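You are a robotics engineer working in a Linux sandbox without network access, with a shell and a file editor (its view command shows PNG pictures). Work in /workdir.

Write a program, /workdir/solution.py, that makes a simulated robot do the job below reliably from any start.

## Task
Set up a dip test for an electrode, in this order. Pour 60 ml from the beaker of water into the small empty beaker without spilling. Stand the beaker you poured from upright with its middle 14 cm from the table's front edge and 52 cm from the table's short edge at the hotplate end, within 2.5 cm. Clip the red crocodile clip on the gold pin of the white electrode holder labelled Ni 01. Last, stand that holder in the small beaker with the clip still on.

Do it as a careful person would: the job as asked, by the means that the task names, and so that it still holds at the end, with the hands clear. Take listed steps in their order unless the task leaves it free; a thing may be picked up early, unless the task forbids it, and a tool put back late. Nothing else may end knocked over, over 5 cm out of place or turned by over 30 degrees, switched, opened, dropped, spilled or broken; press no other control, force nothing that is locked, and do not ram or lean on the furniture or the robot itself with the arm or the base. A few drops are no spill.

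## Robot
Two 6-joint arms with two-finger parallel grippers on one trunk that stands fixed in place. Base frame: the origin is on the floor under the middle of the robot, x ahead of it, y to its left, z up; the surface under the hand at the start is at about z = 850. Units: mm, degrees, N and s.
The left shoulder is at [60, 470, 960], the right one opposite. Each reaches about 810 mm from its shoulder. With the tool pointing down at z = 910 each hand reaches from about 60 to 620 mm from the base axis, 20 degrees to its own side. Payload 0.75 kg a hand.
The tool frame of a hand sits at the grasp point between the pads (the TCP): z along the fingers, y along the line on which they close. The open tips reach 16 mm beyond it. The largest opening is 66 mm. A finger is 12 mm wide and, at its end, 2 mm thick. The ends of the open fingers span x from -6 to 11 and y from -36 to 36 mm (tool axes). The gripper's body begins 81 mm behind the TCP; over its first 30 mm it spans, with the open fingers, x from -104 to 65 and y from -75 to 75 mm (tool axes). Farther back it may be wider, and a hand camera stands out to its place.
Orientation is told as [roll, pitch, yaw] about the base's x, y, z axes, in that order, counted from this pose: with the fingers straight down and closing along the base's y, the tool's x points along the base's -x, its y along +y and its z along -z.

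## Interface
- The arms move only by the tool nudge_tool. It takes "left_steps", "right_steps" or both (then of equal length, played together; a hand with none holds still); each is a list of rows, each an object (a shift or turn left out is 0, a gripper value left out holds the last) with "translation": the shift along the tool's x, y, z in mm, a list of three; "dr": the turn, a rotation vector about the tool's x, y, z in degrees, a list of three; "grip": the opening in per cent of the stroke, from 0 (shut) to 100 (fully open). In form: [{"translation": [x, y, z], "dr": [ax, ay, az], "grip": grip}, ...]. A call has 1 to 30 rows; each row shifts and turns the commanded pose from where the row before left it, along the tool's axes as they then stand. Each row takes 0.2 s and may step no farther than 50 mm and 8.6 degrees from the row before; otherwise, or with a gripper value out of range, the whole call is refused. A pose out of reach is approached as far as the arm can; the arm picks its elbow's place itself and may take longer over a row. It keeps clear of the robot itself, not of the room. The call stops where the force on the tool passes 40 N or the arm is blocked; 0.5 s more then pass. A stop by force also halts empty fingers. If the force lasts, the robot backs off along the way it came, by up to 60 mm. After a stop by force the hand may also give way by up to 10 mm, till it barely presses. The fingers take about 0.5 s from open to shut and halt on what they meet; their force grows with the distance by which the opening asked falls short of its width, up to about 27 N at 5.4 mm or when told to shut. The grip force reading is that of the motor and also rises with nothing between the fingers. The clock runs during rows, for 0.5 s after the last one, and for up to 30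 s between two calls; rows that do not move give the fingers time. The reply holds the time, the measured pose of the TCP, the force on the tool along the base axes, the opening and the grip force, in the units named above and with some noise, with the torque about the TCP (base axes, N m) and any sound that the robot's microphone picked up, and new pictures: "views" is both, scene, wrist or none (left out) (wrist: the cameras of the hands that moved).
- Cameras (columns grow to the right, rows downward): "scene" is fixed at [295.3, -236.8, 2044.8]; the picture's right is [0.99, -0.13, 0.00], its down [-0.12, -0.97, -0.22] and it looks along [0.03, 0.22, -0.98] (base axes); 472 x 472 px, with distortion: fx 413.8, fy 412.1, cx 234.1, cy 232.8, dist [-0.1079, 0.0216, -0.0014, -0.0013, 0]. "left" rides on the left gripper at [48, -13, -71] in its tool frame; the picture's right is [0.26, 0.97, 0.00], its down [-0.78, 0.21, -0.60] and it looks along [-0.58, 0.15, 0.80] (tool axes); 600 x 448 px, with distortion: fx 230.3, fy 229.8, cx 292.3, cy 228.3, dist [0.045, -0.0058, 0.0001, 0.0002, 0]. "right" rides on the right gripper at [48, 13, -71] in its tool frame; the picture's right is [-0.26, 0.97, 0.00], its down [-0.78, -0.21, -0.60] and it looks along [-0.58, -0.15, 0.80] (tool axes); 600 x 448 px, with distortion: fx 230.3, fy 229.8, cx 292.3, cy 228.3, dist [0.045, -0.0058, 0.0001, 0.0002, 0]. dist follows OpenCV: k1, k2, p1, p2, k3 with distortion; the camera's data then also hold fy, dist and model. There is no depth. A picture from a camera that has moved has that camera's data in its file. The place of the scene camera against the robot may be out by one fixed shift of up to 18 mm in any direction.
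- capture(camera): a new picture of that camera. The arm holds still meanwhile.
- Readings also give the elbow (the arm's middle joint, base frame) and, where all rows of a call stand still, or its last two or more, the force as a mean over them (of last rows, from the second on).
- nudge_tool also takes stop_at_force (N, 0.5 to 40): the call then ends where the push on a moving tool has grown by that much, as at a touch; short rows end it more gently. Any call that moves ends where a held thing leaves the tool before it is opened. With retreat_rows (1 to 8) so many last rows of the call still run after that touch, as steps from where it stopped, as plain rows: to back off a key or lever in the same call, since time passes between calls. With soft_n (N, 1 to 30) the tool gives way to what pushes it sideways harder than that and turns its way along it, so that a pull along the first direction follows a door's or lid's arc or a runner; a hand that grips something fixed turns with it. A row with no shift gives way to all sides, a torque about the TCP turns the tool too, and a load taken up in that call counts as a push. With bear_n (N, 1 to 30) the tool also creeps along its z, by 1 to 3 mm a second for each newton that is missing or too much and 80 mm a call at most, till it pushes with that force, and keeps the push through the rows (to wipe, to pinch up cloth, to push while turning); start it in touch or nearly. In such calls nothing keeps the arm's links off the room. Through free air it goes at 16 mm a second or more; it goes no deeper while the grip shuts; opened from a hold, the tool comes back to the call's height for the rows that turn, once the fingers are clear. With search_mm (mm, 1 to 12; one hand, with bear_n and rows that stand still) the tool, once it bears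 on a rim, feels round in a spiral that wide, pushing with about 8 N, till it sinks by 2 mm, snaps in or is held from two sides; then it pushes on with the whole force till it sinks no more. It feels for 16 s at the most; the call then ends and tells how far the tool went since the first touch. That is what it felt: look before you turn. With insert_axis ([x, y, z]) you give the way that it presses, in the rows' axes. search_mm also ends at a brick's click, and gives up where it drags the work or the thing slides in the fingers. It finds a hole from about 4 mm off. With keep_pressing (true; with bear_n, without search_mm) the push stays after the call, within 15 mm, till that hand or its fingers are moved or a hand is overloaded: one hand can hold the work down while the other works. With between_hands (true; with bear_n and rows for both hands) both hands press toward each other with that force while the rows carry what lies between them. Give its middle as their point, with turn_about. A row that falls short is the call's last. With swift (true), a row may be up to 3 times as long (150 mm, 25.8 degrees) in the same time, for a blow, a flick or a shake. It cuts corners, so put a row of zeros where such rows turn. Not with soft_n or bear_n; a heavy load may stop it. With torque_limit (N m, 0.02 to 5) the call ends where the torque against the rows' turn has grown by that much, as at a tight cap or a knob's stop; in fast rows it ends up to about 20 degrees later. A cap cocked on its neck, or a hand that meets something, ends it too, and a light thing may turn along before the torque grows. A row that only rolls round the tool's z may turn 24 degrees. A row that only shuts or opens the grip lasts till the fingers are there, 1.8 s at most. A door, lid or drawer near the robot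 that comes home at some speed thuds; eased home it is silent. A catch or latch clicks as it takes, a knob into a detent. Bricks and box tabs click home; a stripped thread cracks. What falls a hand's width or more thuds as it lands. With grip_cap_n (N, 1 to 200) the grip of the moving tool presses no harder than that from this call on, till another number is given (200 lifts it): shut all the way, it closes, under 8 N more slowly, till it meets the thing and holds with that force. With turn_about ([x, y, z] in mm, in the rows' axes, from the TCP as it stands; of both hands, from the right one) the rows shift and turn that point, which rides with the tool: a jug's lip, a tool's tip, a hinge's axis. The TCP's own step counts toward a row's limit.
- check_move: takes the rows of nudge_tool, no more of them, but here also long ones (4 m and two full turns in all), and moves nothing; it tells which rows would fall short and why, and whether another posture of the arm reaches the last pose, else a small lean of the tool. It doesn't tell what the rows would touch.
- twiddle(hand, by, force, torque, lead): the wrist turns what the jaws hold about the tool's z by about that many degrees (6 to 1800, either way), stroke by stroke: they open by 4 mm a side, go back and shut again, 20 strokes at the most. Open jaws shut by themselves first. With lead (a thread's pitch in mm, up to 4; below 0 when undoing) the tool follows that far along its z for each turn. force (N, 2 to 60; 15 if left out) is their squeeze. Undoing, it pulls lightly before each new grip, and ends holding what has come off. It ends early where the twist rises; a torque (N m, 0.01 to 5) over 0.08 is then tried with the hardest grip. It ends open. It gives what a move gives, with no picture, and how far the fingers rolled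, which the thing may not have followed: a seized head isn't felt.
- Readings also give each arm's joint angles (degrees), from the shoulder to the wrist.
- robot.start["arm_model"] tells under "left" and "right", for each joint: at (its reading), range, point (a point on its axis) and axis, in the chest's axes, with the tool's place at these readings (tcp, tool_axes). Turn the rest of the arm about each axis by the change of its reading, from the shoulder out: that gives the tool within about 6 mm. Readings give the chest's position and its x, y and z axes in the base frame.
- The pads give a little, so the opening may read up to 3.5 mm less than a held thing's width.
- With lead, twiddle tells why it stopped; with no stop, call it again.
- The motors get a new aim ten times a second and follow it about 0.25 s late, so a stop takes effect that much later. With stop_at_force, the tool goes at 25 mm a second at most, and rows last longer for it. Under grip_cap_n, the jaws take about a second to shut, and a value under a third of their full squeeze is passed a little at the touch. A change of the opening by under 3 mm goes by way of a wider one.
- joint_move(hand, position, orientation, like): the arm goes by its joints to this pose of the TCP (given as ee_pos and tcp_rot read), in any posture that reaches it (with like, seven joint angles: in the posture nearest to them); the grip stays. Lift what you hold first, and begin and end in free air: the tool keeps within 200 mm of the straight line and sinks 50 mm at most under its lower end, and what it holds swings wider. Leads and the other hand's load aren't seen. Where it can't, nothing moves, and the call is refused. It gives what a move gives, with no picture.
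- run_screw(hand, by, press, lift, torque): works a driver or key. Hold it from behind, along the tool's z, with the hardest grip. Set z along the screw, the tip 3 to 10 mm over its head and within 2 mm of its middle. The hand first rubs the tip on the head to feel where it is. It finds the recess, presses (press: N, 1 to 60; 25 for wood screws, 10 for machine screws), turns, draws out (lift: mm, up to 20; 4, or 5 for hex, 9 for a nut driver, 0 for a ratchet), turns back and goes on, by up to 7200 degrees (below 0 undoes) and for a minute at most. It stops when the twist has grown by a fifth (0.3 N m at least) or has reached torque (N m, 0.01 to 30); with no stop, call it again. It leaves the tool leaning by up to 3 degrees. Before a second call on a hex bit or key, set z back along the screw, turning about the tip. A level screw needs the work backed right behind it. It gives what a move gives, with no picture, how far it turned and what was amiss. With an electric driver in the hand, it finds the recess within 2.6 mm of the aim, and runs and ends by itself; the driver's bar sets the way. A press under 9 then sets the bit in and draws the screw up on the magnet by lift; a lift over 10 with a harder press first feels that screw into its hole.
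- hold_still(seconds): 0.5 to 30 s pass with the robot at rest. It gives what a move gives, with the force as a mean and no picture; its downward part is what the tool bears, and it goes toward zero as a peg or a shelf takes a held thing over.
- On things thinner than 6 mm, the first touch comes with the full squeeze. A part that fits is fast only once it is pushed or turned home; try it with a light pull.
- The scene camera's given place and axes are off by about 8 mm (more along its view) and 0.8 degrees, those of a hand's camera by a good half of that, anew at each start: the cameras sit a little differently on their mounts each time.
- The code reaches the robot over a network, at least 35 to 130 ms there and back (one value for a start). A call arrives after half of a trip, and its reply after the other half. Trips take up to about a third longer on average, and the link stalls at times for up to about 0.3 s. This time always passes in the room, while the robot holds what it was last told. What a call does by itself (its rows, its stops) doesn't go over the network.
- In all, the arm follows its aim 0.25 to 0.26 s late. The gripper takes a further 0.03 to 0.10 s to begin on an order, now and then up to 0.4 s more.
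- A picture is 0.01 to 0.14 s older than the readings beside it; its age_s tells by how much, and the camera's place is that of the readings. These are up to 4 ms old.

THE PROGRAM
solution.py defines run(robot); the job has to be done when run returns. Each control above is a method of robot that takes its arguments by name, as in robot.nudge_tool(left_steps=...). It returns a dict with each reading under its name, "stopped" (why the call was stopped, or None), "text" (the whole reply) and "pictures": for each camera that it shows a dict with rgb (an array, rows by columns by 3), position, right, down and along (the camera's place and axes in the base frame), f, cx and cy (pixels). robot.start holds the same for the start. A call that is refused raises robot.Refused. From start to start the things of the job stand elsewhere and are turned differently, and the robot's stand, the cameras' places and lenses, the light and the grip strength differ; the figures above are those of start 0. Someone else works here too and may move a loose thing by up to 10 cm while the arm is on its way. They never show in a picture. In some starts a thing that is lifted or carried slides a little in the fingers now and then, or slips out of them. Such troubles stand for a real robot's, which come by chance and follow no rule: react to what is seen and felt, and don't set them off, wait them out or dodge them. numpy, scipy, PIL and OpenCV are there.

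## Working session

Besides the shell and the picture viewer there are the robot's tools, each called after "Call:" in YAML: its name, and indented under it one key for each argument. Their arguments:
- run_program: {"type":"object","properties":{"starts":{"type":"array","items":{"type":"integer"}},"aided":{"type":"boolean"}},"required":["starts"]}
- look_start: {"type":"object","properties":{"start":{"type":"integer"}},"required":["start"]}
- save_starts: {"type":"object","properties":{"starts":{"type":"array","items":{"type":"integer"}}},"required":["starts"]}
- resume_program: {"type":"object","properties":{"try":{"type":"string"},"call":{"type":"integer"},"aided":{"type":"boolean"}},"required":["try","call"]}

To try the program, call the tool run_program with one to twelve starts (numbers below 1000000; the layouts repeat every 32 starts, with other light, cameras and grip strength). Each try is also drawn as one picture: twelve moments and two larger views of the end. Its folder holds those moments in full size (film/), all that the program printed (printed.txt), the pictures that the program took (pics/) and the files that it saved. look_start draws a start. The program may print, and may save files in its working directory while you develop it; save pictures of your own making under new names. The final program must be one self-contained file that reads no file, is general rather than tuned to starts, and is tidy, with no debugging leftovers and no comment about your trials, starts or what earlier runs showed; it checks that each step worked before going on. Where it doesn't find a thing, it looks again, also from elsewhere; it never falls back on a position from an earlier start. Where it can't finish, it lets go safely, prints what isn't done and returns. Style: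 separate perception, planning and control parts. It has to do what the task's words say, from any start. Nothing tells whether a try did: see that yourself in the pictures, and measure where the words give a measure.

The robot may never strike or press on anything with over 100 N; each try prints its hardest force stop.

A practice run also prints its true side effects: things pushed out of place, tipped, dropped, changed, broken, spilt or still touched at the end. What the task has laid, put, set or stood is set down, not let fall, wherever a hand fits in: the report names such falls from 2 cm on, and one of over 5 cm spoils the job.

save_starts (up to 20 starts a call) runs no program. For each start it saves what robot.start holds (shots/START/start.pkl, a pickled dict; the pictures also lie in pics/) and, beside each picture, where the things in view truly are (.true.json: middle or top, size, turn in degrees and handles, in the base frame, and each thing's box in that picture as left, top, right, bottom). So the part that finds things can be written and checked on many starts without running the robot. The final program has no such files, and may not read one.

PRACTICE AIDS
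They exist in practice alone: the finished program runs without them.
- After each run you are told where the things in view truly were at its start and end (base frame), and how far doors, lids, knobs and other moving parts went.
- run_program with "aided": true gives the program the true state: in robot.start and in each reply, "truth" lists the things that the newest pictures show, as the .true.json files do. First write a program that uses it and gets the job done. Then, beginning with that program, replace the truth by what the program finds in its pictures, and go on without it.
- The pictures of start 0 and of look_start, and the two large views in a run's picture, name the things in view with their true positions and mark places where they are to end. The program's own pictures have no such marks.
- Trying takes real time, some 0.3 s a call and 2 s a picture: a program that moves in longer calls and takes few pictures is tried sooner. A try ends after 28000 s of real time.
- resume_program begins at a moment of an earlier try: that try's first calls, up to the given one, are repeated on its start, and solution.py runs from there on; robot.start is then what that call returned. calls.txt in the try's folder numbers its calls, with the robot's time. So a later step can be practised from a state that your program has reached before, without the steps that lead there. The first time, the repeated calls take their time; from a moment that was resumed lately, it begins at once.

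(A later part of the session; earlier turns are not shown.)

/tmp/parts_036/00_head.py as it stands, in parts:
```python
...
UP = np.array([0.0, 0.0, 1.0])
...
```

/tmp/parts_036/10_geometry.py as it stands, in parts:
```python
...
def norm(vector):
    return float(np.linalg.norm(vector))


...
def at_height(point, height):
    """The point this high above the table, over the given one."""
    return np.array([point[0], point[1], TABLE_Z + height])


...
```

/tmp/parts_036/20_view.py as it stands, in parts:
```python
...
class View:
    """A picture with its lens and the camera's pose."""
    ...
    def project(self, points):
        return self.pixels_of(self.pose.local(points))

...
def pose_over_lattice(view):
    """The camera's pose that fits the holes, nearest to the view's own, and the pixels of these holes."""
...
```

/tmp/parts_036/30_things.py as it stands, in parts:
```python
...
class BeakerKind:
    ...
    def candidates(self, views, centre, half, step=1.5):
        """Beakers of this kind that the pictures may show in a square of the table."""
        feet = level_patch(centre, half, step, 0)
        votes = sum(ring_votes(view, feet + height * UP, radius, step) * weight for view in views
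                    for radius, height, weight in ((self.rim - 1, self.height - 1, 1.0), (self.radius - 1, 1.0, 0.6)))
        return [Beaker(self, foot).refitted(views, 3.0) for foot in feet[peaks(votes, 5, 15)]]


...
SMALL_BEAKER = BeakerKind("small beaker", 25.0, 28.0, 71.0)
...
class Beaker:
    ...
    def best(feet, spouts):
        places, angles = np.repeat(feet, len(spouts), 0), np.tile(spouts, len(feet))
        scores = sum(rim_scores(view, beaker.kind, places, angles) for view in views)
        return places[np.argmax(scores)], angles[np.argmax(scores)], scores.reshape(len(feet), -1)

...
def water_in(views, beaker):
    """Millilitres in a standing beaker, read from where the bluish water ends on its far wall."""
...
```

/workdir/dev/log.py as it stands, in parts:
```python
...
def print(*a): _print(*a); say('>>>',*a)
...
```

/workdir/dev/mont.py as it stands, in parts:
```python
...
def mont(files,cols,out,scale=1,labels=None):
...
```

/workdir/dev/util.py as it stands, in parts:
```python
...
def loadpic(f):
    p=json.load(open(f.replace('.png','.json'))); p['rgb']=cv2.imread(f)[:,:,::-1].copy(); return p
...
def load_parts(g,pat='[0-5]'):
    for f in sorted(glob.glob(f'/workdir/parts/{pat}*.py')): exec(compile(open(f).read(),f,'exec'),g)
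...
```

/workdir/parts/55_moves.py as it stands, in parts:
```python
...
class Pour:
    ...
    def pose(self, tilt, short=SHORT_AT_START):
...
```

Call:
run_program:
  starts: [223,224,225,226,227,228,229,230,231,232,233,234]
  aided: false

```text
start 223: the program ran to its end; ended at 325 s after 199 calls; force stops 0; side effects: none; picture: runs/046_start223/film.png
truly, at the start (base frame, mm): rinse beaker middle [402.0, 236.0, 892.0], turned 33.0 degrees; small beaker middle [386.0, 24.0, 886.0], turned -68.0 degrees; optical table front edge top [325.0, 130.0, 850.0], turned -90.0 degrees; red crocodile clip middle [471.0, -121.0, 855.0], turned 0.0 degrees; electrode holder middle [391.0, -40.0, 856.0], turned -90.0 degrees; red lead middle [545.0, -312.0, 852.0]
truly, at the end (base frame, mm): rinse beaker middle [332.0, 227.0, 892.0], turned 36.0 degrees; small beaker middle [386.0, 24.0, 886.0], turned -68.0 degrees; optical table front edge top [325.0, 130.0, 850.0], turned -90.0 degrees; red crocodile clip middle [378.0, -8.0, 983.0], turned -162.0 degrees; electrode holder middle [386.0, 12.0, 912.0], turned -165.0 degrees; notebook middle [330.0, -595.0, 856.0], turned -94.0 degrees; long stir bar middle [550.0, -535.0, 858.0], turned -88.0 degrees; glass dish middle [550.0, -535.0, 856.0], turned -90.0 degrees; red lead middle [509.0, -198.0, 867.0]; marker pen middle [495.0, -650.0, 859.0], turned -84.0 degrees
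truly, parts that move: heat knob turns from 0 (shut) to 280 (open) degrees: 0 at the start, 0 to 0 on the way, 0 at the end; stirring speed knob turns from 0 (shut) to 280 (open) degrees: 0 at the start, 0 to 0 on the way, 0 at the end
The dip test is set up.

start 224: the program ran to its end; ended at 325 s after 206 calls; force stops 0; side effects: none; picture: runs/046_start224/film.png
truly, at the start (base frame, mm): rinse beaker middle [454.0, 157.0, 892.0], turned -161.0 degrees; small beaker middle [422.0, 42.0, 886.0], turned 31.0 degrees; optical table front edge top [325.0, 80.0, 850.0], turned -90.0 degrees; red crocodile clip middle [471.0, -171.0, 855.0], turned 0.0 degrees; electrode holder middle [391.0, -90.0, 856.0], turned -90.0 degrees
truly, at the end (base frame, mm): rinse beaker middle [333.0, 174.0, 892.0], turned -120.0 degrees; small beaker middle [422.0, 42.0, 886.0], turned 31.0 degrees; optical table front edge top [325.0, 80.0, 850.0], turned -90.0 degrees; red crocodile clip middle [413.0, 10.0, 983.0], turned -178.0 degrees; electrode holder middle [421.0, 29.0, 912.0], turned -175.0 degrees; notebook middle [330.0, -645.0, 856.0], turned -94.0 degrees; red lead middle [530.0, -237.0, 868.0]; medium stir bar middle [534.0, -585.0, 858.0], turned -96.0 degrees; glass dish middle [550.0, -585.0, 856.0], turned -90.0 degrees; marker pen middle [495.0, -700.0, 859.0], turned -84.0 degrees; webcam middle [689.0, -348.0, 909.0], turned -90.0 degrees
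truly, parts that move: heat knob turns from 0 (shut) to 280 (open) degrees: 0 at the start, 0 to 0 on the way, 0 at the end; stirring speed knob turns from 0 (shut) to 280 (open) degrees: 0 at the start, 0 to 0 on the way, 0 at the end
The dip test is set up.

start 225: the program ran to its end; ended at 437 s after 281 calls; force stops 0; side effects: none; picture: runs/046_start225/film.png
truly, at the start (base frame, mm): rinse beaker middle [550.0, 130.0, 892.0], turned -90.0 degrees; small beaker middle [461.0, 96.0, 886.0], turned 125.0 degrees; optical table front edge top [425.0, 80.0, 850.0], turned -90.0 degrees; red crocodile clip middle [571.0, -171.0, 855.0], turned 0.0 degrees; electrode holder middle [491.0, -90.0, 856.0], turned -90.0 degrees
truly, at the end (base frame, mm): rinse beaker middle [433.0, 176.0, 892.0], turned -88.0 degrees; small beaker middle [486.0, 8.0, 886.0], turned 126.0 degrees; optical table front edge top [425.0, 80.0, 850.0], turned -90.0 degrees; red crocodile clip middle [481.0, -41.0, 971.0], turned -174.0 degrees; electrode holder middle [489.0, -3.0, 907.0], turned 168.0 degrees; notebook middle [430.0, -645.0, 856.0], turned -94.0 degrees; red lead middle [616.0, -273.0, 866.0]; medium stir bar middle [634.0, -585.0, 858.0], turned -96.0 degrees; long stir bar middle [650.0, -585.0, 858.0], turned -88.0 degrees; glass dish middle [650.0, -585.0, 856.0], turned -90.0 degrees
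truly, parts that move: stirring speed knob turns from 0 (shut) to 280 (open) degrees: 0 at the start, 0 to 0 on the way, 0 at the end; heat knob turns from 0 (shut) to 280 (open) degrees: 0 at the start, 0 to 0 on the way, 0 at the end; potentiostat power button slides from 0 (shut) to 2 (open) mm: -0 at the start, -0 to -0 on the way, -0 at the end; potentiostat run button slides from 0 (shut) to 2 (open) mm: -0 at the start, -0 to -0 on the way, -0 at the end
Could not pour 60 ml into the small beaker: the small beaker isn't where it was.
The dip test is set up.

start 226: the program ran to its end; ended at 312 s after 196 calls; force stops 0; side effects: none; picture: runs/046_start226/film.png
truly, at the start (base frame, mm): rinse beaker middle [494.0, 243.0, 892.0], turned -51.0 degrees; small beaker middle [391.0, 64.0, 886.0], turned -81.0 degrees; optical table front edge top [375.0, 80.0, 850.0], turned -90.0 degrees; red crocodile clip middle [521.0, -171.0, 855.0], turned 0.0 degrees; electrode holder middle [441.0, -90.0, 856.0], turned -90.0 degrees
truly, at the end (base frame, mm): rinse beaker middle [387.0, 175.0, 892.0], turned -54.0 degrees; small beaker middle [392.0, 63.0, 886.0], turned -81.0 degrees; optical table front edge top [375.0, 80.0, 850.0], turned -90.0 degrees; red crocodile clip middle [394.0, 15.0, 972.0], turned -179.0 degrees; electrode holder middle [392.0, 52.0, 907.0], turned -161.0 degrees; notebook middle [380.0, -645.0, 856.0], turned -94.0 degrees; red lead middle [557.0, -252.0, 865.0]; medium stir bar middle [584.0, -585.0, 858.0], turned -96.0 degrees; long stir bar middle [600.0, -585.0, 858.0], turned -88.0 degrees; glass dish middle [600.0, -585.0, 856.0], turned -90.0 degrees; marker pen middle [545.0, -700.0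, 859.0], turned -84.0 degrees
truly, parts that move: heat knob turns from 0 (shut) to 280 (open) degrees: 0 at the start, 0 to 0 on the way, 0 at the end; stirring speed knob turns from 0 (shut) to 280 (open) degrees: 0 at the start, 0 to 0 on the way, 0 at the end
The dip test is set up.

start 227: the program ran to its end; ended at 403 s after 275 calls; force stops 0; side effects: none; picture: runs/046_start227/film.png
truly, at the start (base frame, mm): rinse beaker middle [444.0, 252.0, 892.0], turned 39.0 degrees; small beaker middle [343.0, 26.0, 886.0], turned 62.0 degrees; optical table front edge top [325.0, 80.0, 850.0], turned -90.0 degrees; red crocodile clip middle [471.0, -171.0, 855.0], turned 0.0 degrees; electrode holder middle [391.0, -90.0, 856.0], turned -90.0 degrees
truly, at the end (base frame, mm): rinse beaker middle [333.0, 176.0, 892.0], turned 34.0 degrees; small beaker middle [343.0, 26.0, 886.0], turned 62.0 degrees; optical table front edge top [325.0, 80.0, 850.0], turned -90.0 degrees; red crocodile clip middle [347.0, -21.0, 971.0], turned -175.0 degrees; electrode holder middle [347.0, 16.0, 907.0], turned 160.0 degrees; notebook middle [330.0, -645.0, 856.0], turned -94.0 degrees; red lead middle [508.0, -266.0, 865.0]; long stir bar middle [550.0, -585.0, 858.0], turned -88.0 degrees; glass dish middle [550.0, -585.0, 856.0], turned -90.0 degrees; marker pen middle [495.0, -700.0, 859.0], turned -84.0 degrees; webcam middle [689.0, -348.0, 909.0], turned -90.0 degrees
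truly, parts that move: heat knob turns from 0 (shut) to 280 (open) degrees: 0 at the start, 0 to 0 on the way, 0 at the end; stirring speed knob turns from 0 (shut) to 280 (open) degrees: 0 at the start, 0 to 0 on the way, 0 at the end; potentiostat power button slides from 0 (shut) to 2 (open) mm: -0 at the start, -0 to -0 on the way, -0 at the end; potentiostat run button slides from 0 (shut) to 2 (open) mm: -0 at the start, -0 to -0 on the way, -0 at the end
Could not clip the red clip on the holder's pin: the clip doesn't take on the pin.
The dip test is set up.

start 228: the program ran to its end; ended at 465 s after 301 calls; force stops 0; side effects: none; picture: runs/046_start228/film.png
truly, at the start (base frame, mm): rinse beaker middle [481.0, 176.0, 892.0], turned -124.0 degrees; small beaker middle [373.0, 31.0, 886.0], turned 78.0 degrees; optical table front edge top [375.0, 130.0, 850.0], turned -90.0 degrees; red crocodile clip middle [521.0, -121.0, 855.0], turned 0.0 degrees; electrode holder middle [441.0, -40.0, 856.0], turned -90.0 degrees
truly, at the end (base frame, mm): rinse beaker middle [384.0, 227.0, 892.0], turned -130.0 degrees; small beaker middle [374.0, 31.0, 886.0], turned 78.0 degrees; optical table front edge top [375.0, 130.0, 850.0], turned -90.0 degrees; red crocodile clip middle [363.0, -15.0, 971.0], turned 170.0 degrees; electrode holder middle [374.0, 21.0, 907.0], turned -167.0 degrees; notebook middle [380.0, -595.0, 856.0], turned -94.0 degrees; red lead middle [523.0, -204.0, 865.0]; medium stir bar middle [584.0, -535.0, 858.0], turned -96.0 degrees; long stir bar middle [600.0, -535.0, 858.0], turned -88.0 degrees; glass dish middle [600.0, -535.0, 856.0], turned -90.0 degrees; short stir bar middle [616.0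, -535.0, 858.0], turned -80.0 degrees; marker pen middle [545.0, -650.0, 859.0], turned -84.0 degrees
truly, parts that move: heat knob turns from 0 (shut) to 280 (open) degrees: 0 at the start, 0 to 0 on the way, 0 at the end; stirring speed knob turns from 0 (shut) to 280 (open) degrees: 0 at the start, 0 to 0 on the way, 0 at the end
Could not clip the red clip on the holder's pin: the clip doesn't take on the pin.
The dip test is set up.

start 229: the program ran to its end; ended at 408 s after 241 calls; force stops 0; side effects: none; picture: runs/046_start229/film.png
truly, at the start (base frame, mm): rinse beaker middle [502.0, 155.0, 892.0], turned 13.0 degrees; small beaker middle [433.0, -41.0, 886.0], turned 11.0 degrees; optical table front edge top [375.0, 30.0, 850.0], turned -90.0 degrees; red crocodile clip middle [521.0, -221.0, 855.0], turned 0.0 degrees; electrode holder middle [441.0, -140.0, 856.0], turned -90.0 degrees
truly, at the end (base frame, mm): rinse beaker middle [381.0, 124.0, 892.0], turned 12.0 degrees; small beaker middle [434.0, -41.0, 886.0], turned 11.0 degrees; optical table front edge top [375.0, 30.0, 850.0], turned -90.0 degrees; red crocodile clip middle [432.0, -88.0, 971.0], turned 178.0 degrees; electrode holder middle [434.0, -52.0, 907.0], turned 160.0 degrees; red lead middle [565.0, -325.0, 865.0]; notebook middle [380.0, -695.0, 856.0], turned -94.0 degrees; medium stir bar middle [584.0, -635.0, 858.0], turned -96.0 degrees; long stir bar middle [600.0, -635.0, 858.0], turned -88.0 degrees; glass dish middle [600.0, -635.0, 856.0], turned -90.0 degrees; short stir bar middle [616.0, -635.0, 858.0], turned -80.0 degrees
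truly, parts that move: heat knob turns from 0 (shut) to 280 (open) degrees: 0 at the start, 0 to 0 on the way, 0 at the end; stirring speed knob turns from 0 (shut) to 280 (open) degrees: 0 at the start, 0 to 0 on the way, 0 at the end; potentiostat power button slides from 0 (shut) to 2 (open) mm: -0 at the start, -0 to -0 on the way, -0 at the end; potentiostat run button slides from 0 (shut) to 2 (open) mm: -0 at the start, -0 to -0 on the way, -0 at the end
Could not pour 60 ml into the small beaker: the beaker has slipped in the fingers.
The dip test is set up.

start 230: the program ran to its end; ended at 353 s after 226 calls; force stops 0; side effects: none; picture: runs/046_start230/film.png
truly, at the start (base frame, mm): rinse beaker middle [548.0, 121.0, 892.0], turned -134.0 degrees; small beaker middle [521.0, -83.0, 886.0], turned -154.0 degrees; optical table front edge top [425.0, 30.0, 850.0], turned -90.0 degrees; red crocodile clip middle [571.0, -221.0, 855.0], turned 0.0 degrees; electrode holder middle [491.0, -140.0, 856.0], turned -90.0 degrees
truly, at the end (base frame, mm): rinse beaker middle [439.0, 130.0, 892.0], turned -118.0 degrees; small beaker middle [564.0, -55.0, 886.0], turned -154.0 degrees; optical table front edge top [425.0, 30.0, 850.0], turned -90.0 degrees; red crocodile clip middle [569.0, -102.0, 971.0], turned 180.0 degrees; electrode holder middle [566.0, -65.0, 906.0], turned 162.0 degrees; notebook middle [430.0, -695.0, 856.0], turned -94.0 degrees; red lead middle [636.0, -327.0, 865.0]
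truly, parts that move: stirring speed knob turns from 0 (shut) to 280 (open) degrees: 0 at the start, 0 to 0 on the way, 0 at the end; heat knob turns from 0 (shut) to 280 (open) degrees: 0 at the start, 0 to 0 on the way, 0 at the end; potentiostat power button slides from 0 (shut) to 2 (open) mm: -0 at the start, -0 to -0 on the way, -0 at the end; potentiostat run button slides from 0 (shut) to 2 (open) mm: -0 at the start, -0 to -0 on the way, -0 at the end
The dip test is set up.

start 231: the program ran to its end; ended at 460 s after 304 calls; force stops 0; side effects: none; picture: runs/046_start231/film.png
truly, at the start (base frame, mm): rinse beaker middle [499.0, 94.0, 892.0], turned -92.0 degrees; small beaker middle [425.0, -29.0, 886.0], turned -71.0 degrees; optical table front edge top [375.0, 30.0, 850.0], turned -90.0 degrees; red crocodile clip middle [521.0, -221.0, 855.0], turned 0.0 degrees; electrode holder middle [441.0, -140.0, 856.0], turned -90.0 degrees
truly, at the end (base frame, mm): rinse beaker middle [382.0, 125.0, 892.0], turned -119.0 degrees; small beaker middle [455.0, -98.0, 886.0], turned -70.0 degrees; optical table front edge top [375.0, 30.0, 850.0], turned -90.0 degrees; red crocodile clip middle [458.0, -145.0, 972.0], turned 179.0 degrees; electrode holder middle [458.0, -109.0, 907.0], turned 163.0 degrees; red lead middle [573.0, -329.0, 865.0]; notebook middle [380.0, -695.0, 856.0], turned -94.0 degrees; medium stir bar middle [584.0, -635.0, 858.0], turned -96.0 degrees; long stir bar middle [600.0, -635.0, 858.0], turned -88.0 degrees; glass dish middle [600.0, -635.0, 856.0], turned -90.0 degrees; short stir bar middle [616.0, -635.0, 858.0], turned -80.0 degrees
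truly, parts that move: heat knob turns from 0 (shut) to 280 (open) degrees: 0 at the start, 0 to 0 on the way, 0 at the end; stirring speed knob turns from 0 (shut) to 280 (open) degrees: 0 at the start, 0 to 0 on the way, 0 at the end
Could not pour 60 ml into the small beaker: the small beaker isn't where it was.
The dip test is set up.

start 232: the program ran to its end; ended at 329 s after 196 calls; force stops 0; side effects: none; picture: runs/046_start232/film.png
truly, at the start (base frame, mm): rinse beaker middle [451.0, 157.0, 892.0], turned -174.0 degrees; small beaker middle [421.0, -21.0, 886.0], turned -152.0 degrees; optical table front edge top [325.0, 80.0, 850.0], turned -90.0 degrees; red crocodile clip middle [471.0, -171.0, 855.0], turned 0.0 degrees; electrode holder middle [391.0, -90.0, 856.0], turned -90.0 degrees
truly, at the end (base frame, mm): rinse beaker middle [337.0, 175.0, 892.0], turned -148.0 degrees; small beaker middle [421.0, -21.0, 886.0], turned -152.0 degrees; optical table front edge top [325.0, 80.0, 850.0], turned -90.0 degrees; red crocodile clip middle [420.0, -69.0, 971.0], turned -175.0 degrees; electrode holder middle [424.0, -32.0, 907.0], turned 161.0 degrees; notebook middle [330.0, -645.0, 856.0], turned -94.0 degrees; red lead middle [524.0, -249.0, 865.0]; long stir bar middle [550.0, -585.0, 858.0], turned -88.0 degrees; glass dish middle [550.0, -585.0, 856.0], turned -90.0 degrees; marker pen middle [495.0, -700.0, 859.0], turned -84.0 degrees; webcam middle [689.0, -348.0, 909.0], turned -90.0 degrees
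truly, parts that move: heat knob turns from 0 (shut) to 280 (open) degrees: 0 at the start, 0 to 0 on the way, 0 at the end; stirring speed knob turns from 0 (shut) to 280 (open) degrees: 0 at the start, 0 to 0 on the way, 0 at the end; potentiostat power button slides from 0 (shut) to 2 (open) mm: -0 at the start, -0 to -0 on the way, -0 at the end; potentiostat run button slides from 0 (shut) to 2 (open) mm: -0 at the start, -0 to -0 on the way, -0 at the end
The dip test is set up.

start 233: the program ran to its end; ended at 351 s after 226 calls; force stops 0; side effects: none; picture: runs/046_start233/film.png
truly, at the start (base frame, mm): rinse beaker middle [462.0, 191.0, 892.0], turned 17.0 degrees; small beaker middle [437.0, 84.0, 886.0], turned 169.0 degrees; optical table front edge top [375.0, 80.0, 850.0], turned -90.0 degrees; red crocodile clip middle [521.0, -171.0, 855.0], turned 0.0 degrees; electrode holder middle [441.0, -90.0, 856.0], turned -90.0 degrees
truly, at the end (base frame, mm): rinse beaker middle [381.0, 177.0, 892.0], turned 31.0 degrees; small beaker middle [437.0, 84.0, 886.0], turned 169.0 degrees; optical table front edge top [375.0, 80.0, 850.0], turned -90.0 degrees; red crocodile clip middle [436.0, 35.0, 971.0], turned -171.0 degrees; electrode holder middle [438.0, 73.0, 907.0], turned -168.0 degrees; notebook middle [380.0, -645.0, 856.0], turned -94.0 degrees; red lead middle [569.0, -246.0, 866.0]; medium stir bar middle [584.0, -585.0, 858.0], turned -96.0 degrees; long stir bar middle [600.0, -585.0, 858.0], turned -88.0 degrees; glass dish middle [600.0, -585.0, 856.0], turned -90.0 degrees; short stir bar middle [616.0, -585.0, 858.0], turned -80.0 degrees
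truly, parts that move: heat knob turns from 0 (shut) to 280 (open) degrees: 0 at the start, 0 to 0 on the way, 0 at the end; stirring speed knob turns from 0 (shut) to 280 (open) degrees: 0 at the start, 0 to 0 on the way, 0 at the end
The dip test is set up.

start 234: the program ran to its end; ended at 481 s after 293 calls; force stops 0; side effects: none; picture: runs/046_start234/film.png
truly, at the start (base frame, mm): rinse beaker middle [481.0, 123.0, 892.0], turned 96.0 degrees; small beaker middle [367.0, 66.0, 886.0], turned -100.0 degrees; optical table front edge top [425.0, 80.0, 850.0], turned -90.0 degrees; red crocodile clip middle [571.0, -171.0, 855.0], turned 0.0 degrees; electrode holder middle [491.0, -90.0, 856.0], turned -90.0 degrees
truly, at the end (base frame, mm): rinse beaker middle [434.0, 176.0, 892.0], turned -162.0 degrees; small beaker middle [367.0, 66.0, 886.0], turned -100.0 degrees; optical table front edge top [425.0, 80.0, 850.0], turned -90.0 degrees; red crocodile clip middle [358.0, 35.0, 983.0], turned 178.0 degrees; electrode holder middle [366.0, 53.0, 912.0], turned 166.0 degrees; notebook middle [430.0, -645.0, 856.0], turned -94.0 degrees; red lead middle [588.0, -245.0, 869.0]; medium stir bar middle [634.0, -585.0, 858.0], turned -96.0 degrees; long stir bar middle [650.0, -585.0, 858.0], turned -88.0 degrees; glass dish middle [650.0, -585.0, 856.0], turned -90.0 degrees
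truly, parts that move: stirring speed knob turns from 0 (shut) to 280 (open) degrees: 0 at the start, 0 to 0 on the way, 0 at the end; heat knob turns from 0 (shut) to 280 (open) degrees: 0 at the start, 0 to 0 on the way, 0 at the end; potentiostat power button slides from 0 (shut) to 2 (open) mm: -0 at the start, -0 to -0 on the way, -0 at the end; potentiostat run button slides from 0 (shut) to 2 (open) mm: -0 at the start, -0 to -0 on the way, -0 at the end
Could not pour 60 ml into the small beaker: the beaker has slipped in the fingers.
The dip test is set up.
```

```bash
cd /workdir && ls runs | tail -14 && ls runs/046_start223 runs/046_start223/film && ls runs/046_start223/pics | tail -20 && cat dev/chk.py && cat dev/util.py | head -60
```

```text
044_start189
045_start189
046_start223
046_start224
046_start225
046_start226
046_start227
046_start228
046_start229
046_start230
046_start231
046_start232
046_start233
046_start234
runs/046_start223:
calls.txt
film
film.png
pics
printed.txt
solution.py

runs/046_start223/film:
00_0s.png
01_19s.png
02_52s.png
03_76s.png
04_95s.png
05_112s.png
06_135s.png
07_162s.png
08_193s.png
09_232s.png
10_281s.png
11_325s.png
185_right.json
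185_right.png
187_right.json
187_right.png
189_right.json
189_right.png
205_right.json
205_right.png
206_left.json
206_left.png
220_right.json
220_right.png
221_left.json
221_left.png
224_left.json
224_left.png
227_left.json
227_left.png
229_left.json
229_left.png
import sys,re,glob,pickle
for f in sorted(sum([glob.glob('runs/%s*/log.txt'%p) for p in sys.argv[1:]],[])):
    L=open(f).read().split('\n'); R=pickle.load(open(f.replace('log.txt','rec.pkl'),'rb'))
    usual=set(R[0][1])|{'stopped','text','taken','truth','heard','pictures'}
    odd=[(i,k) for i,(c,d) in enumerate(R) for k in d if k not in usual and 'allow a turn' not in k]
    heard=[(i,d['heard']) for i,(c,d) in enumerate(R) if d.get('heard')]
    print(f.split('/')[1],'small',[l.split()[5] for l in L if 'water small' in l][1:],'big',[l.split()[6] for l in L if 'water beaker of' in l][-2:],'aims',sum('aim clip' in l for l in L),'pin',[l.split()[5] for l in L if 'clip on pin' in l],'in',[l.split()[4] for l in L if 'in beaker' in l],'slid',sum('SLID' in l for l in L),heard,odd[:5])
import json,cv2,numpy as np,sys
np.set_printoptions(precision=2,suppress=True,linewidth=170)
def loadpic(f):
    p=json.load(open(f.replace('.png','.json'))); p['rgb']=cv2.imread(f)[:,:,::-1].copy(); return p
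import glob,pickle,time
def load_parts(g,pat='[0-5]'):
    for f in sorted(glob.glob(f'/workdir/parts/{pat}*.py')): exec(compile(open(f).read(),f,'exec'),g)
def load_views(run,g):
    out=[]
    for d in pickle.load(open(f'/workdir/runs/{run}/views.pkl','rb')):
        rgb=cv2.imdecode(d['png'],1)
        v=g['View'](dict(rgb=rgb,position=d['pos'],right=d['rot'][:,0],down=d['rot'][:,1],along=d['rot'][:,2],f=d['focal'][0],fy=d['focal'][1],cx=d['centre'][0],cy=d['centre'][1],dist=d['dist']))
        v.free=np.unpackbits(d['free'])[:v.grey.size].reshape(v.grey.shape).copy(); v.tag=d['tag']; v.d=d; v.anchored=d['anchored']
        v.tool=g['Pose'](*d['tool']) if d['tool'] else None
        out.append(v)
    return out
def top(v,c,half,step,h,tick=5):
    ticks=np.arange(-half,half+step/2,step); x,y=np.meshgrid(c[0]+ticks,c[1]+ticks,indexing='ij')
    P=np.stack([x,y,np.full_like(x,850+h)],-1); im=v.sample(v.rgb[:,:,::-1].copy(),P).copy()
    for ax in (0,1):
      for t in np.arange(np.ceil((c[ax]-half)/tick)*tick,c[ax]+half,tick):
        i=int(round((t-c[ax]+half)/step))
        cv2.line(im,*(((0,i),(6,i)) if ax==0 else ((i,0),(i,6))),(0,255,255),1)
        if t%(2*tick)==0: cv2.putText(im,'%d'%t,(8,i+4) if ax==0 else (i-14,18),0,.38,(0,255,255),1)
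    return im
def overlay(v,shape,pose,half=40,scale=4,centre=None,im=None,gain=1):
    c=v.project(pose.pos if centre is None else centre)
    M=np.array([[scale,0,scale*(half-c[0])],[0,scale,scale*(half-c[1])]],float)
    im=cv2.warpAffine(np.clip(v.rgb[:,:,::-1]*float(gain),0,255).astype(np.uint8),M,(int(2*half*scale),)*2,flags=cv2.INTER_CUBIC)
    for sh,po in (zip(shape,pose if isinstance(pose,list) else [pose]) if isinstance(shape,list) else [(shape,pose)]):
      for l in sh.lines(po.local(v.pose.pos)):
        for p in v.project(po.apply(l.points)): cv2.circle(im,tuple(np.round(M@[*p,1]).astype(int)),1,(0,255,0),-1)
    return im

def run_shift(V,g):
    t=V[0].d['truth']['rinse beaker']; k=g['WATER_BEAKER']
    S=[np.array([x,y,0]) for x in (12.5,-12.5) for y in (-11.8,13.2)]
    return max(S,key=lambda s:g['score_at'](V[:6],k,g['Beaker'](k,g['at_height'](np.array(t['centre'])+s,0)).pose))
def mkview(d,g):
    rgb=cv2.imdecode(d['png'],1)
    v=g['View'](dict(rgb=rgb,position=d['pos'],right=d['rot'][:,0],down=d['rot'][:,1],along=d['rot'][:,2],f=d['focal'][0],fy=d['focal'][1],cx=d['centre'][0],cy=d['centre'][1],dist=d['dist']))
    v.free=np.unpackbits(d['free'])[:v.grey.size].reshape(v.grey.shape).copy(); v.tag=d['tag']; v.d=d; v.anchored=d['anchored']
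    v.tool=g['Pose'](*d['tool']) if d['tool'] else None
    return v
def draw(v,shape,pose,col=(0,255,0),im=None):
    im=v.rgb[:,:,::-1].copy() if im is None else im
    for l in shape.lines(pose.local(v.pose.pos)):
        for p in v.project(pose.apply(l.points)): cv2.circle(im,tuple(np.round(p).astype(int)),1,col,-1)
    return im
```

View /workdir/runs/046_start223/film.png

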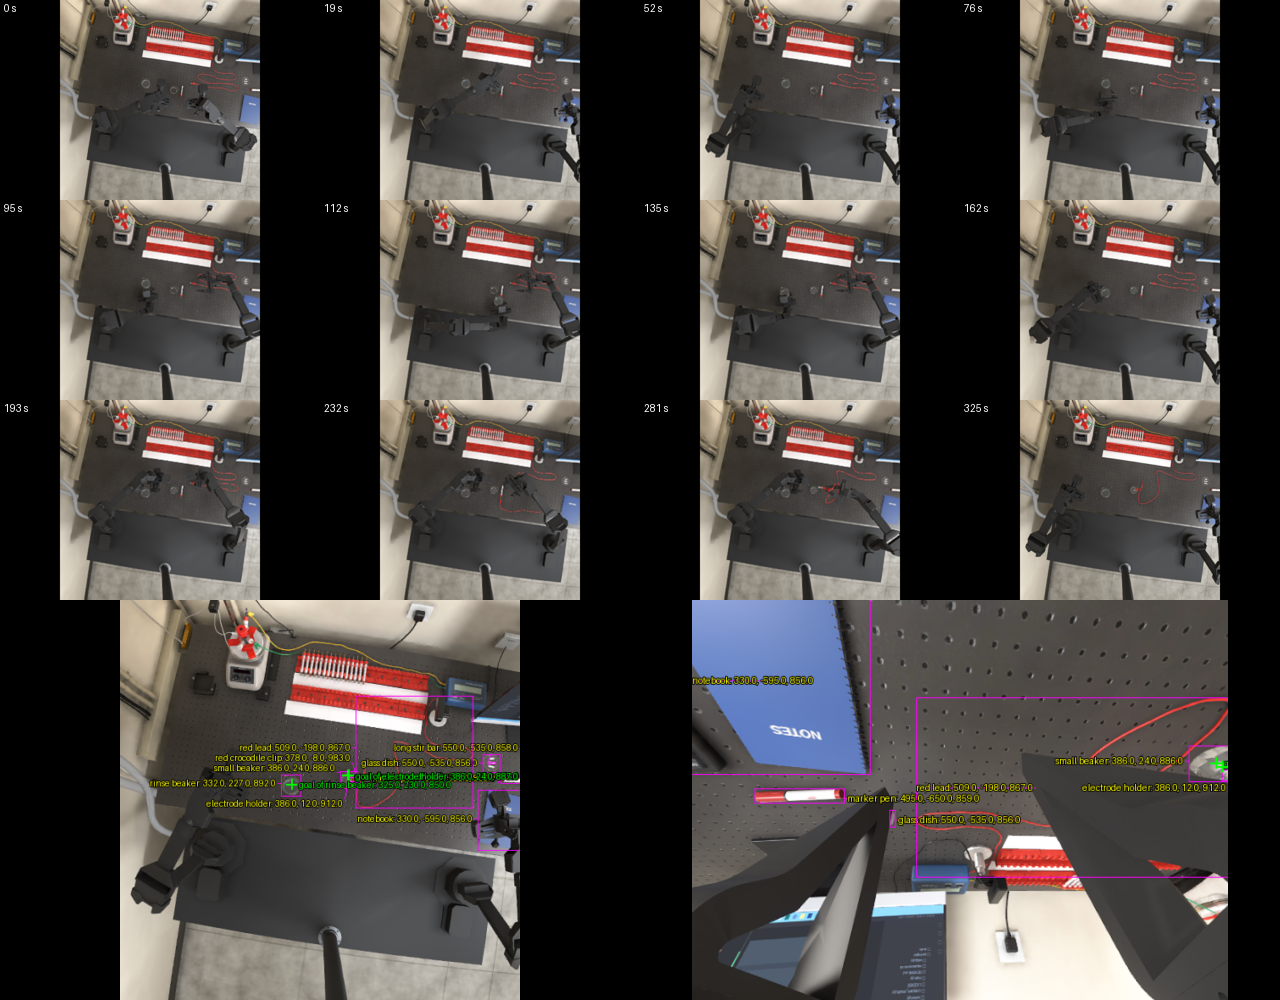

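```bash
cd /workdir && ls runs/046_start223/pics | grep png | tr '\n' ' '; echo; sed -n 1,210p runs/046_start223/calls.txt | cut -c1-110 | awk 'NR>55 && NR<125'; cat dev/pud3.py
```

```text
000_left.png 000_right.png 000_scene.png 006_left.png 009_left.png 011_left.png 014_left.png 016_left.png 020_right.png 022_right.png 025_right.png 027_right.png 032_left.png 035_left.png 037_left.png 040_left.png 042_left.png 045_left.png 051_right.png 052_left.png 054_left.png 056_left.png 068_left.png 069_right.png 070_right.png 074_right.png 075_left.png 076_right.png 079_left.png 080_right.png 085_right.png 087_right.png 088_right.png 091_right.png 115_left.png 117_left.png 119_left.png 123_left.png 127_right.png 129_right.png 131_right.png 132_left.png 135_left.png 136_right.png 139_right.png 141_right.png 153_right.png 155_right.png 157_right.png 173_right.png 175_right.png 176_left.png 182_left.png 184_left.png 185_right.png 187_right.png 189_right.png 205_right.png 206_left.png 220_right.png 221_left.png 224_left.png 227_left.png 229_left.png 
56 105.8 s capture
57 106.3 s capture
58 112.5 s nudge_tool
59 112.5 s capture
60 112.8 s capture
61 112.8 s capture
62 114.5 s nudge_tool
63 118.1 s nudge_tool
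64 118.1 s capture
65 118.2 s capture
66 119.5 s nudge_tool
67 120.2 s nudge_tool
68 121.0 s nudge_tool
69 121.0 s capture
70 124.6 s nudge_tool
71 124.6 s capture
72 124.9 s capture
73 127.8 s nudge_tool
74 127.8 s capture
75 133.4 s nudge_tool
76 134.2 s nudge_tool
77 134.9 s nudge_tool
78 135.7 s nudge_tool
79 136.5 s nudge_tool
80 137.2 s nudge_tool
81 138.0 s nudge_tool
82 138.8 s nudge_tool
83 139.5 s nudge_tool
84 140.3 s nudge_tool
85 141.0 s nudge_tool
86 141.8 s nudge_tool
87 142.8 s nudge_tool
88 143.5 s nudge_tool
89 147.3 s nudge_tool
90 150.4 s nudge_tool
91 151.8 s nudge_tool
92 156.7 s nudge_tool
93 161.9 s nudge_tool
94 162.0 s capture
95 164.4 s nudge_tool
96 164.5 s capture
97 169.6 s nudge_tool
98 169.7 s capture
99 170.9 s nudge_tool
100 174.7 s nudge_tool
101 174.8 s capture
102 175.8 s nudge_tool
103 181.3 s nudge_tool
104 181.3 s capture
105 182.7 s nudge_tool
106 182.7 s capture
107 185.2 s nudge_tool
108 185.3 s capture
109 185.6 s capture
110 188.8 s nudge_tool
111 189.8 s nudge_tool
112 189.8 s capture
113 190.1 s capture
114 192.5 s nudge_tool
115 192.6 s capture
116 194.4 s nudge_tool
117 194.4 s capture
118 195.4 s nudge_tool
119 196.2 s nudge_tool
120 197.0 s nudge_tool
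121 198.6 s nudge_tool
122 199.3 s nudge_tool
123 200.1 s nudge_tool
124 200.8 s nudge_tool
import sys,re; sys.path.insert(0,'/workdir/dev')
from util import *; from mont import mont
load_parts(globals())
ims=[];names=[]
for f in sorted(sum([glob.glob('runs/%s*/views.pkl'%p) for p in sys.argv[1:]],[])):
    D=pickle.load(open(f,'rb')); k=[i for i,d in enumerate(D) if 'level_near' in d['tag']]
    if not k: continue
    v=mkview(D[k[-1]],globals()); L=open(f.replace('views.pkl','log.txt')).read()
    sh=np.array(re.search(r'SH \[([^\]]*)\]',L).group(1).split(),float)
    c=v.project(at_height(np.array(v.d['truth']['small beaker']['centre'])+sh,10)).astype(int)
    im=v.rgb[max(0,c[1]-75):c[1]+40,c[0]-60:c[0]+60,::-1]; im=np.clip(im*(95/np.median(im)),0,255).astype(np.uint8)
    ims.append(cv2.resize(im,(240,230),interpolation=cv2.INTER_CUBIC)); names.append(f.split('/')[1][-3:]+' '+re.findall(r"'dir', (\S+),",L)[-1])
mont(ims,6,'/workdir/view/a.png',1,names)
```

```bash
cd /workdir && cat > dev/ver.py <<'EOF'
"""Water level in the small beaker and end pictures, from a try's saved pictures. usage: ver.py RUN start:x,y ..."""
import sys; sys.path.insert(0,'/workdir/dev')
from util import *; from mont import mont
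load_parts(globals())
run=sys.argv[1]; ends=[];levels=[];names=[]
for arg in sys.argv[2:]:
    s,xy=arg.split(':'); true=at_height(np.array(xy.split(','),float),0)
    files=sorted(glob.glob(f'runs/{run}_start{s}/pics/*_left.png')+glob.glob(f'runs/{run}_start{s}/pics/*_right.png'))
    out=[];best=None;last=None
    for f in files[len(files)*3//10:]:
        v=View(loadpic(f)); top_=true+71*UP
        px=v.project(top_); d=norm(v.pose.pos-top_)
        slant=math.degrees(math.acos((v.pose.pos-top_)[2]/d))
        if not(60<px[0]<540 and 30<px[1]<330 and d<330 and 25<slant<65): continue
        cam,_=pose_over_lattice(v)
        if cam is None: continue
        v.pose=cam
        b=max(SMALL_BEAKER.candidates([v],true,70.0),key=lambda b:b.score-(norm(b.foot-true)>45))
        if b.score<0.15 or norm(b.foot-true)>45: continue
        ml=water_in([v],b); out.append('%s%s:%.0f'%(f.split('/')[-1][:3],f.split('_')[-1][0],ml))
        c=v.project(b.foot+30*UP).astype(int); h=int(230*55/d)
        if ml>30 and (best is None or b.score>best[0]): best=(b.score,cv2.getRectSubPix(v.rgb[:,:,::-1].copy(),(2*h,2*h),tuple(map(float,c))))
    print(s,' '.join(out),flush=True)
    f=[f for f in files if f.endswith('right.png')][-1]; v=View(loadpic(f)); c=v.project(true+80*UP); h=int(230*105/norm(v.pose.pos-true-80*UP))
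    def tile(im): return cv2.resize(np.clip(im*(95/np.median(im)),0,255).astype(np.uint8),(320,320),interpolation=cv2.INTER_CUBIC)
    ends.append(tile(cv2.getRectSubPix(v.rgb[:,:,::-1].copy(),(2*h,2*h),tuple(map(float,c))))); levels.append(tile(best[1]) if best else np.zeros((320,320,3),np.uint8)); names.append(s)
mont(ends,4,'/workdir/view/ends.png',1,names); mont(levels,4,'/workdir/view/levels.png',1,names)
EOF
time python dev/ver.py 046 223:386,24 224:422,42 225:486,8 226:392,63 227:343,26 228:374,31 229:434,-41 230:564,-55 231:455,-98 232:421,-21 233:437,84 234:367,66
python - <<'EOF'
import math
E={223:((332,227),(325,130)),224:((333,174),(325,80)),225:((433,176),(425,80)),226:((387,175),(375,80)),227:((333,176),(325,80)),228:((384,227),(375,130)),229:((381,124),(375,30)),230:((439,130),(425,30)),231:((382,125),(375,30)),232:((337,175),(325,80)),233:((381,177),(375,80)),234:((434,176),(425,80))}
print({k:round(math.hypot(a[0]-b[0],a[1]-b[1]-100),1) for k,(a,b) in E.items()})
EOF
```

```text
223 069r:0 070r:0 074r:0 076r:0 080r:0 085r:0 087r:64 088r:62 091r:61 123l:63 127r:63 129r:63 132l:62 135l:62 175r:62 176l:60 182l:62 184l:63 185r:63 187r:60 206l:59 220r:67
224 071r:0 072r:0 075r:0 077r:0 082r:0 085r:0 087r:60 088r:59 091r:60 116l:0 118l:59 122l:55 127r:0 134l:56 179l:56 184l:57 187l:58 213l:58 228r:65 229l:64 232l:0 234l:66 237l:0
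225 080r:0 081r:0 083r:0 085r:0 090r:0 092r:0 094r:64 095r:62 098r:65 121l:61 124l:63 128l:46 131l:62 136l:9 139l:63 144l:62 147l:61 154l:61 157r:61 205l:0 209r:61 214l:64 217l:63 260l:63 265l:64 267l:64 268r:64 292l:64 308r:68 309l:70 317l:67
226 111l:61 114l:61 123l:60 126l:61 170l:60 176l:62 178l:62 203l:62 218r:70 219l:68 222l:72 224l:0 227l:70
227 075r:0 077r:0 082r:0 086r:0 089r:61 090r:59 092r:59 122l:58 128r:60 131l:57 135l:56 210l:57 213r:58 215r:0 218r:63 219l:57 222l:57 223r:58 256l:56 262l:58 264l:57 288l:59 301r:64 302l:65 305l:64 307l:63
228 080r:0 085r:0 087r:0 089r:58 090r:58 093r:58 123l:58 126r:0 128r:61 132l:56 136l:57 163l:57 167l:57 196l:56 199l:55 274l:57 278r:0 280r:0 282r:64 284r:59 286r:62 287l:57 290l:57 292l:58 293r:58 309l:56 329r:64 330l:62
229 074r:0 075r:0 092l:0 094l:0 106r:0 120r:0 121r:0 124r:0 126r:0 130r:0 133r:0 136r:54 137r:54 139r:54 162l:53 165l:54 169r:57 171r:56 174l:53 177l:53 217r:56 218l:0 224l:58 226l:55 227r:57 250l:54 267r:0 268l:62 273l:0
230 062r:0 084r:0 085r:0 087r:0 089r:0 094r:0 099r:0 102r:57 103r:57 105r:56 137l:58 141r:57 146l:57 149l:57 193l:57 199l:56 201l:57 202r:56 226l:57 245r:63 246l:66
231 075r:0 076r:0 079r:0 081r:0 086r:0 093r:0 096r:60 097r:58 099r:57 126l:58 131l:59 138l:58 142l:0 150l:59 155l:0 163l:58 167l:60 174l:59 178l:0 184r:58 234l:0 239r:0 242l:0 245l:57 246r:0 284r:0 285l:59 290l:57 292l:58 293r:60 296r:56 315l:58 332r:62 333l:0
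232 069r:0 070r:0 073r:0 075r:0 079r:0 082r:0 084r:60 085r:61 088r:61 115l:60 118l:63 122r:0 124r:0 127l:62 131l:61 167r:62 169r:0 170l:62 176l:62 178l:63 179r:64 200l:60 218r:67 219l:68
233 071r:0 072r:0 075r:0 077r:0 081r:0 086r:0 088r:57 089r:54 092r:55 118l:57 122l:54 131l:54 134l:54 196l:54 201l:56 204l:57 230l:55 250r:81 251l:63 254l:0 256l:63 258l:61
234 114r:0 130r:0 131r:0 133r:0 135r:0 137r:0 153l:0 155l:0 157l:0 159l:0 165r:0 170r:0 180r:0 181r:0 183r:0 185r:0 190r:0 191r:0 193r:64 194r:63 196r:62 214l:0 222l:60 230l:59 233l:60 277l:61 282l:61 284l:61 303l:61 319r:67 320l:67 324l:69 326l:0
{223: 7.6, 224: 10.0, 225: 8.9, 226: 13.0, 227: 8.9, 228: 9.5, 229: 8.5, 230: 14.0, 231: 8.6, 232: 13.0, 233: 6.7, 234: 9.8}
real	0m43.192s
user	0m40.537s
sys	0m2.784s
```

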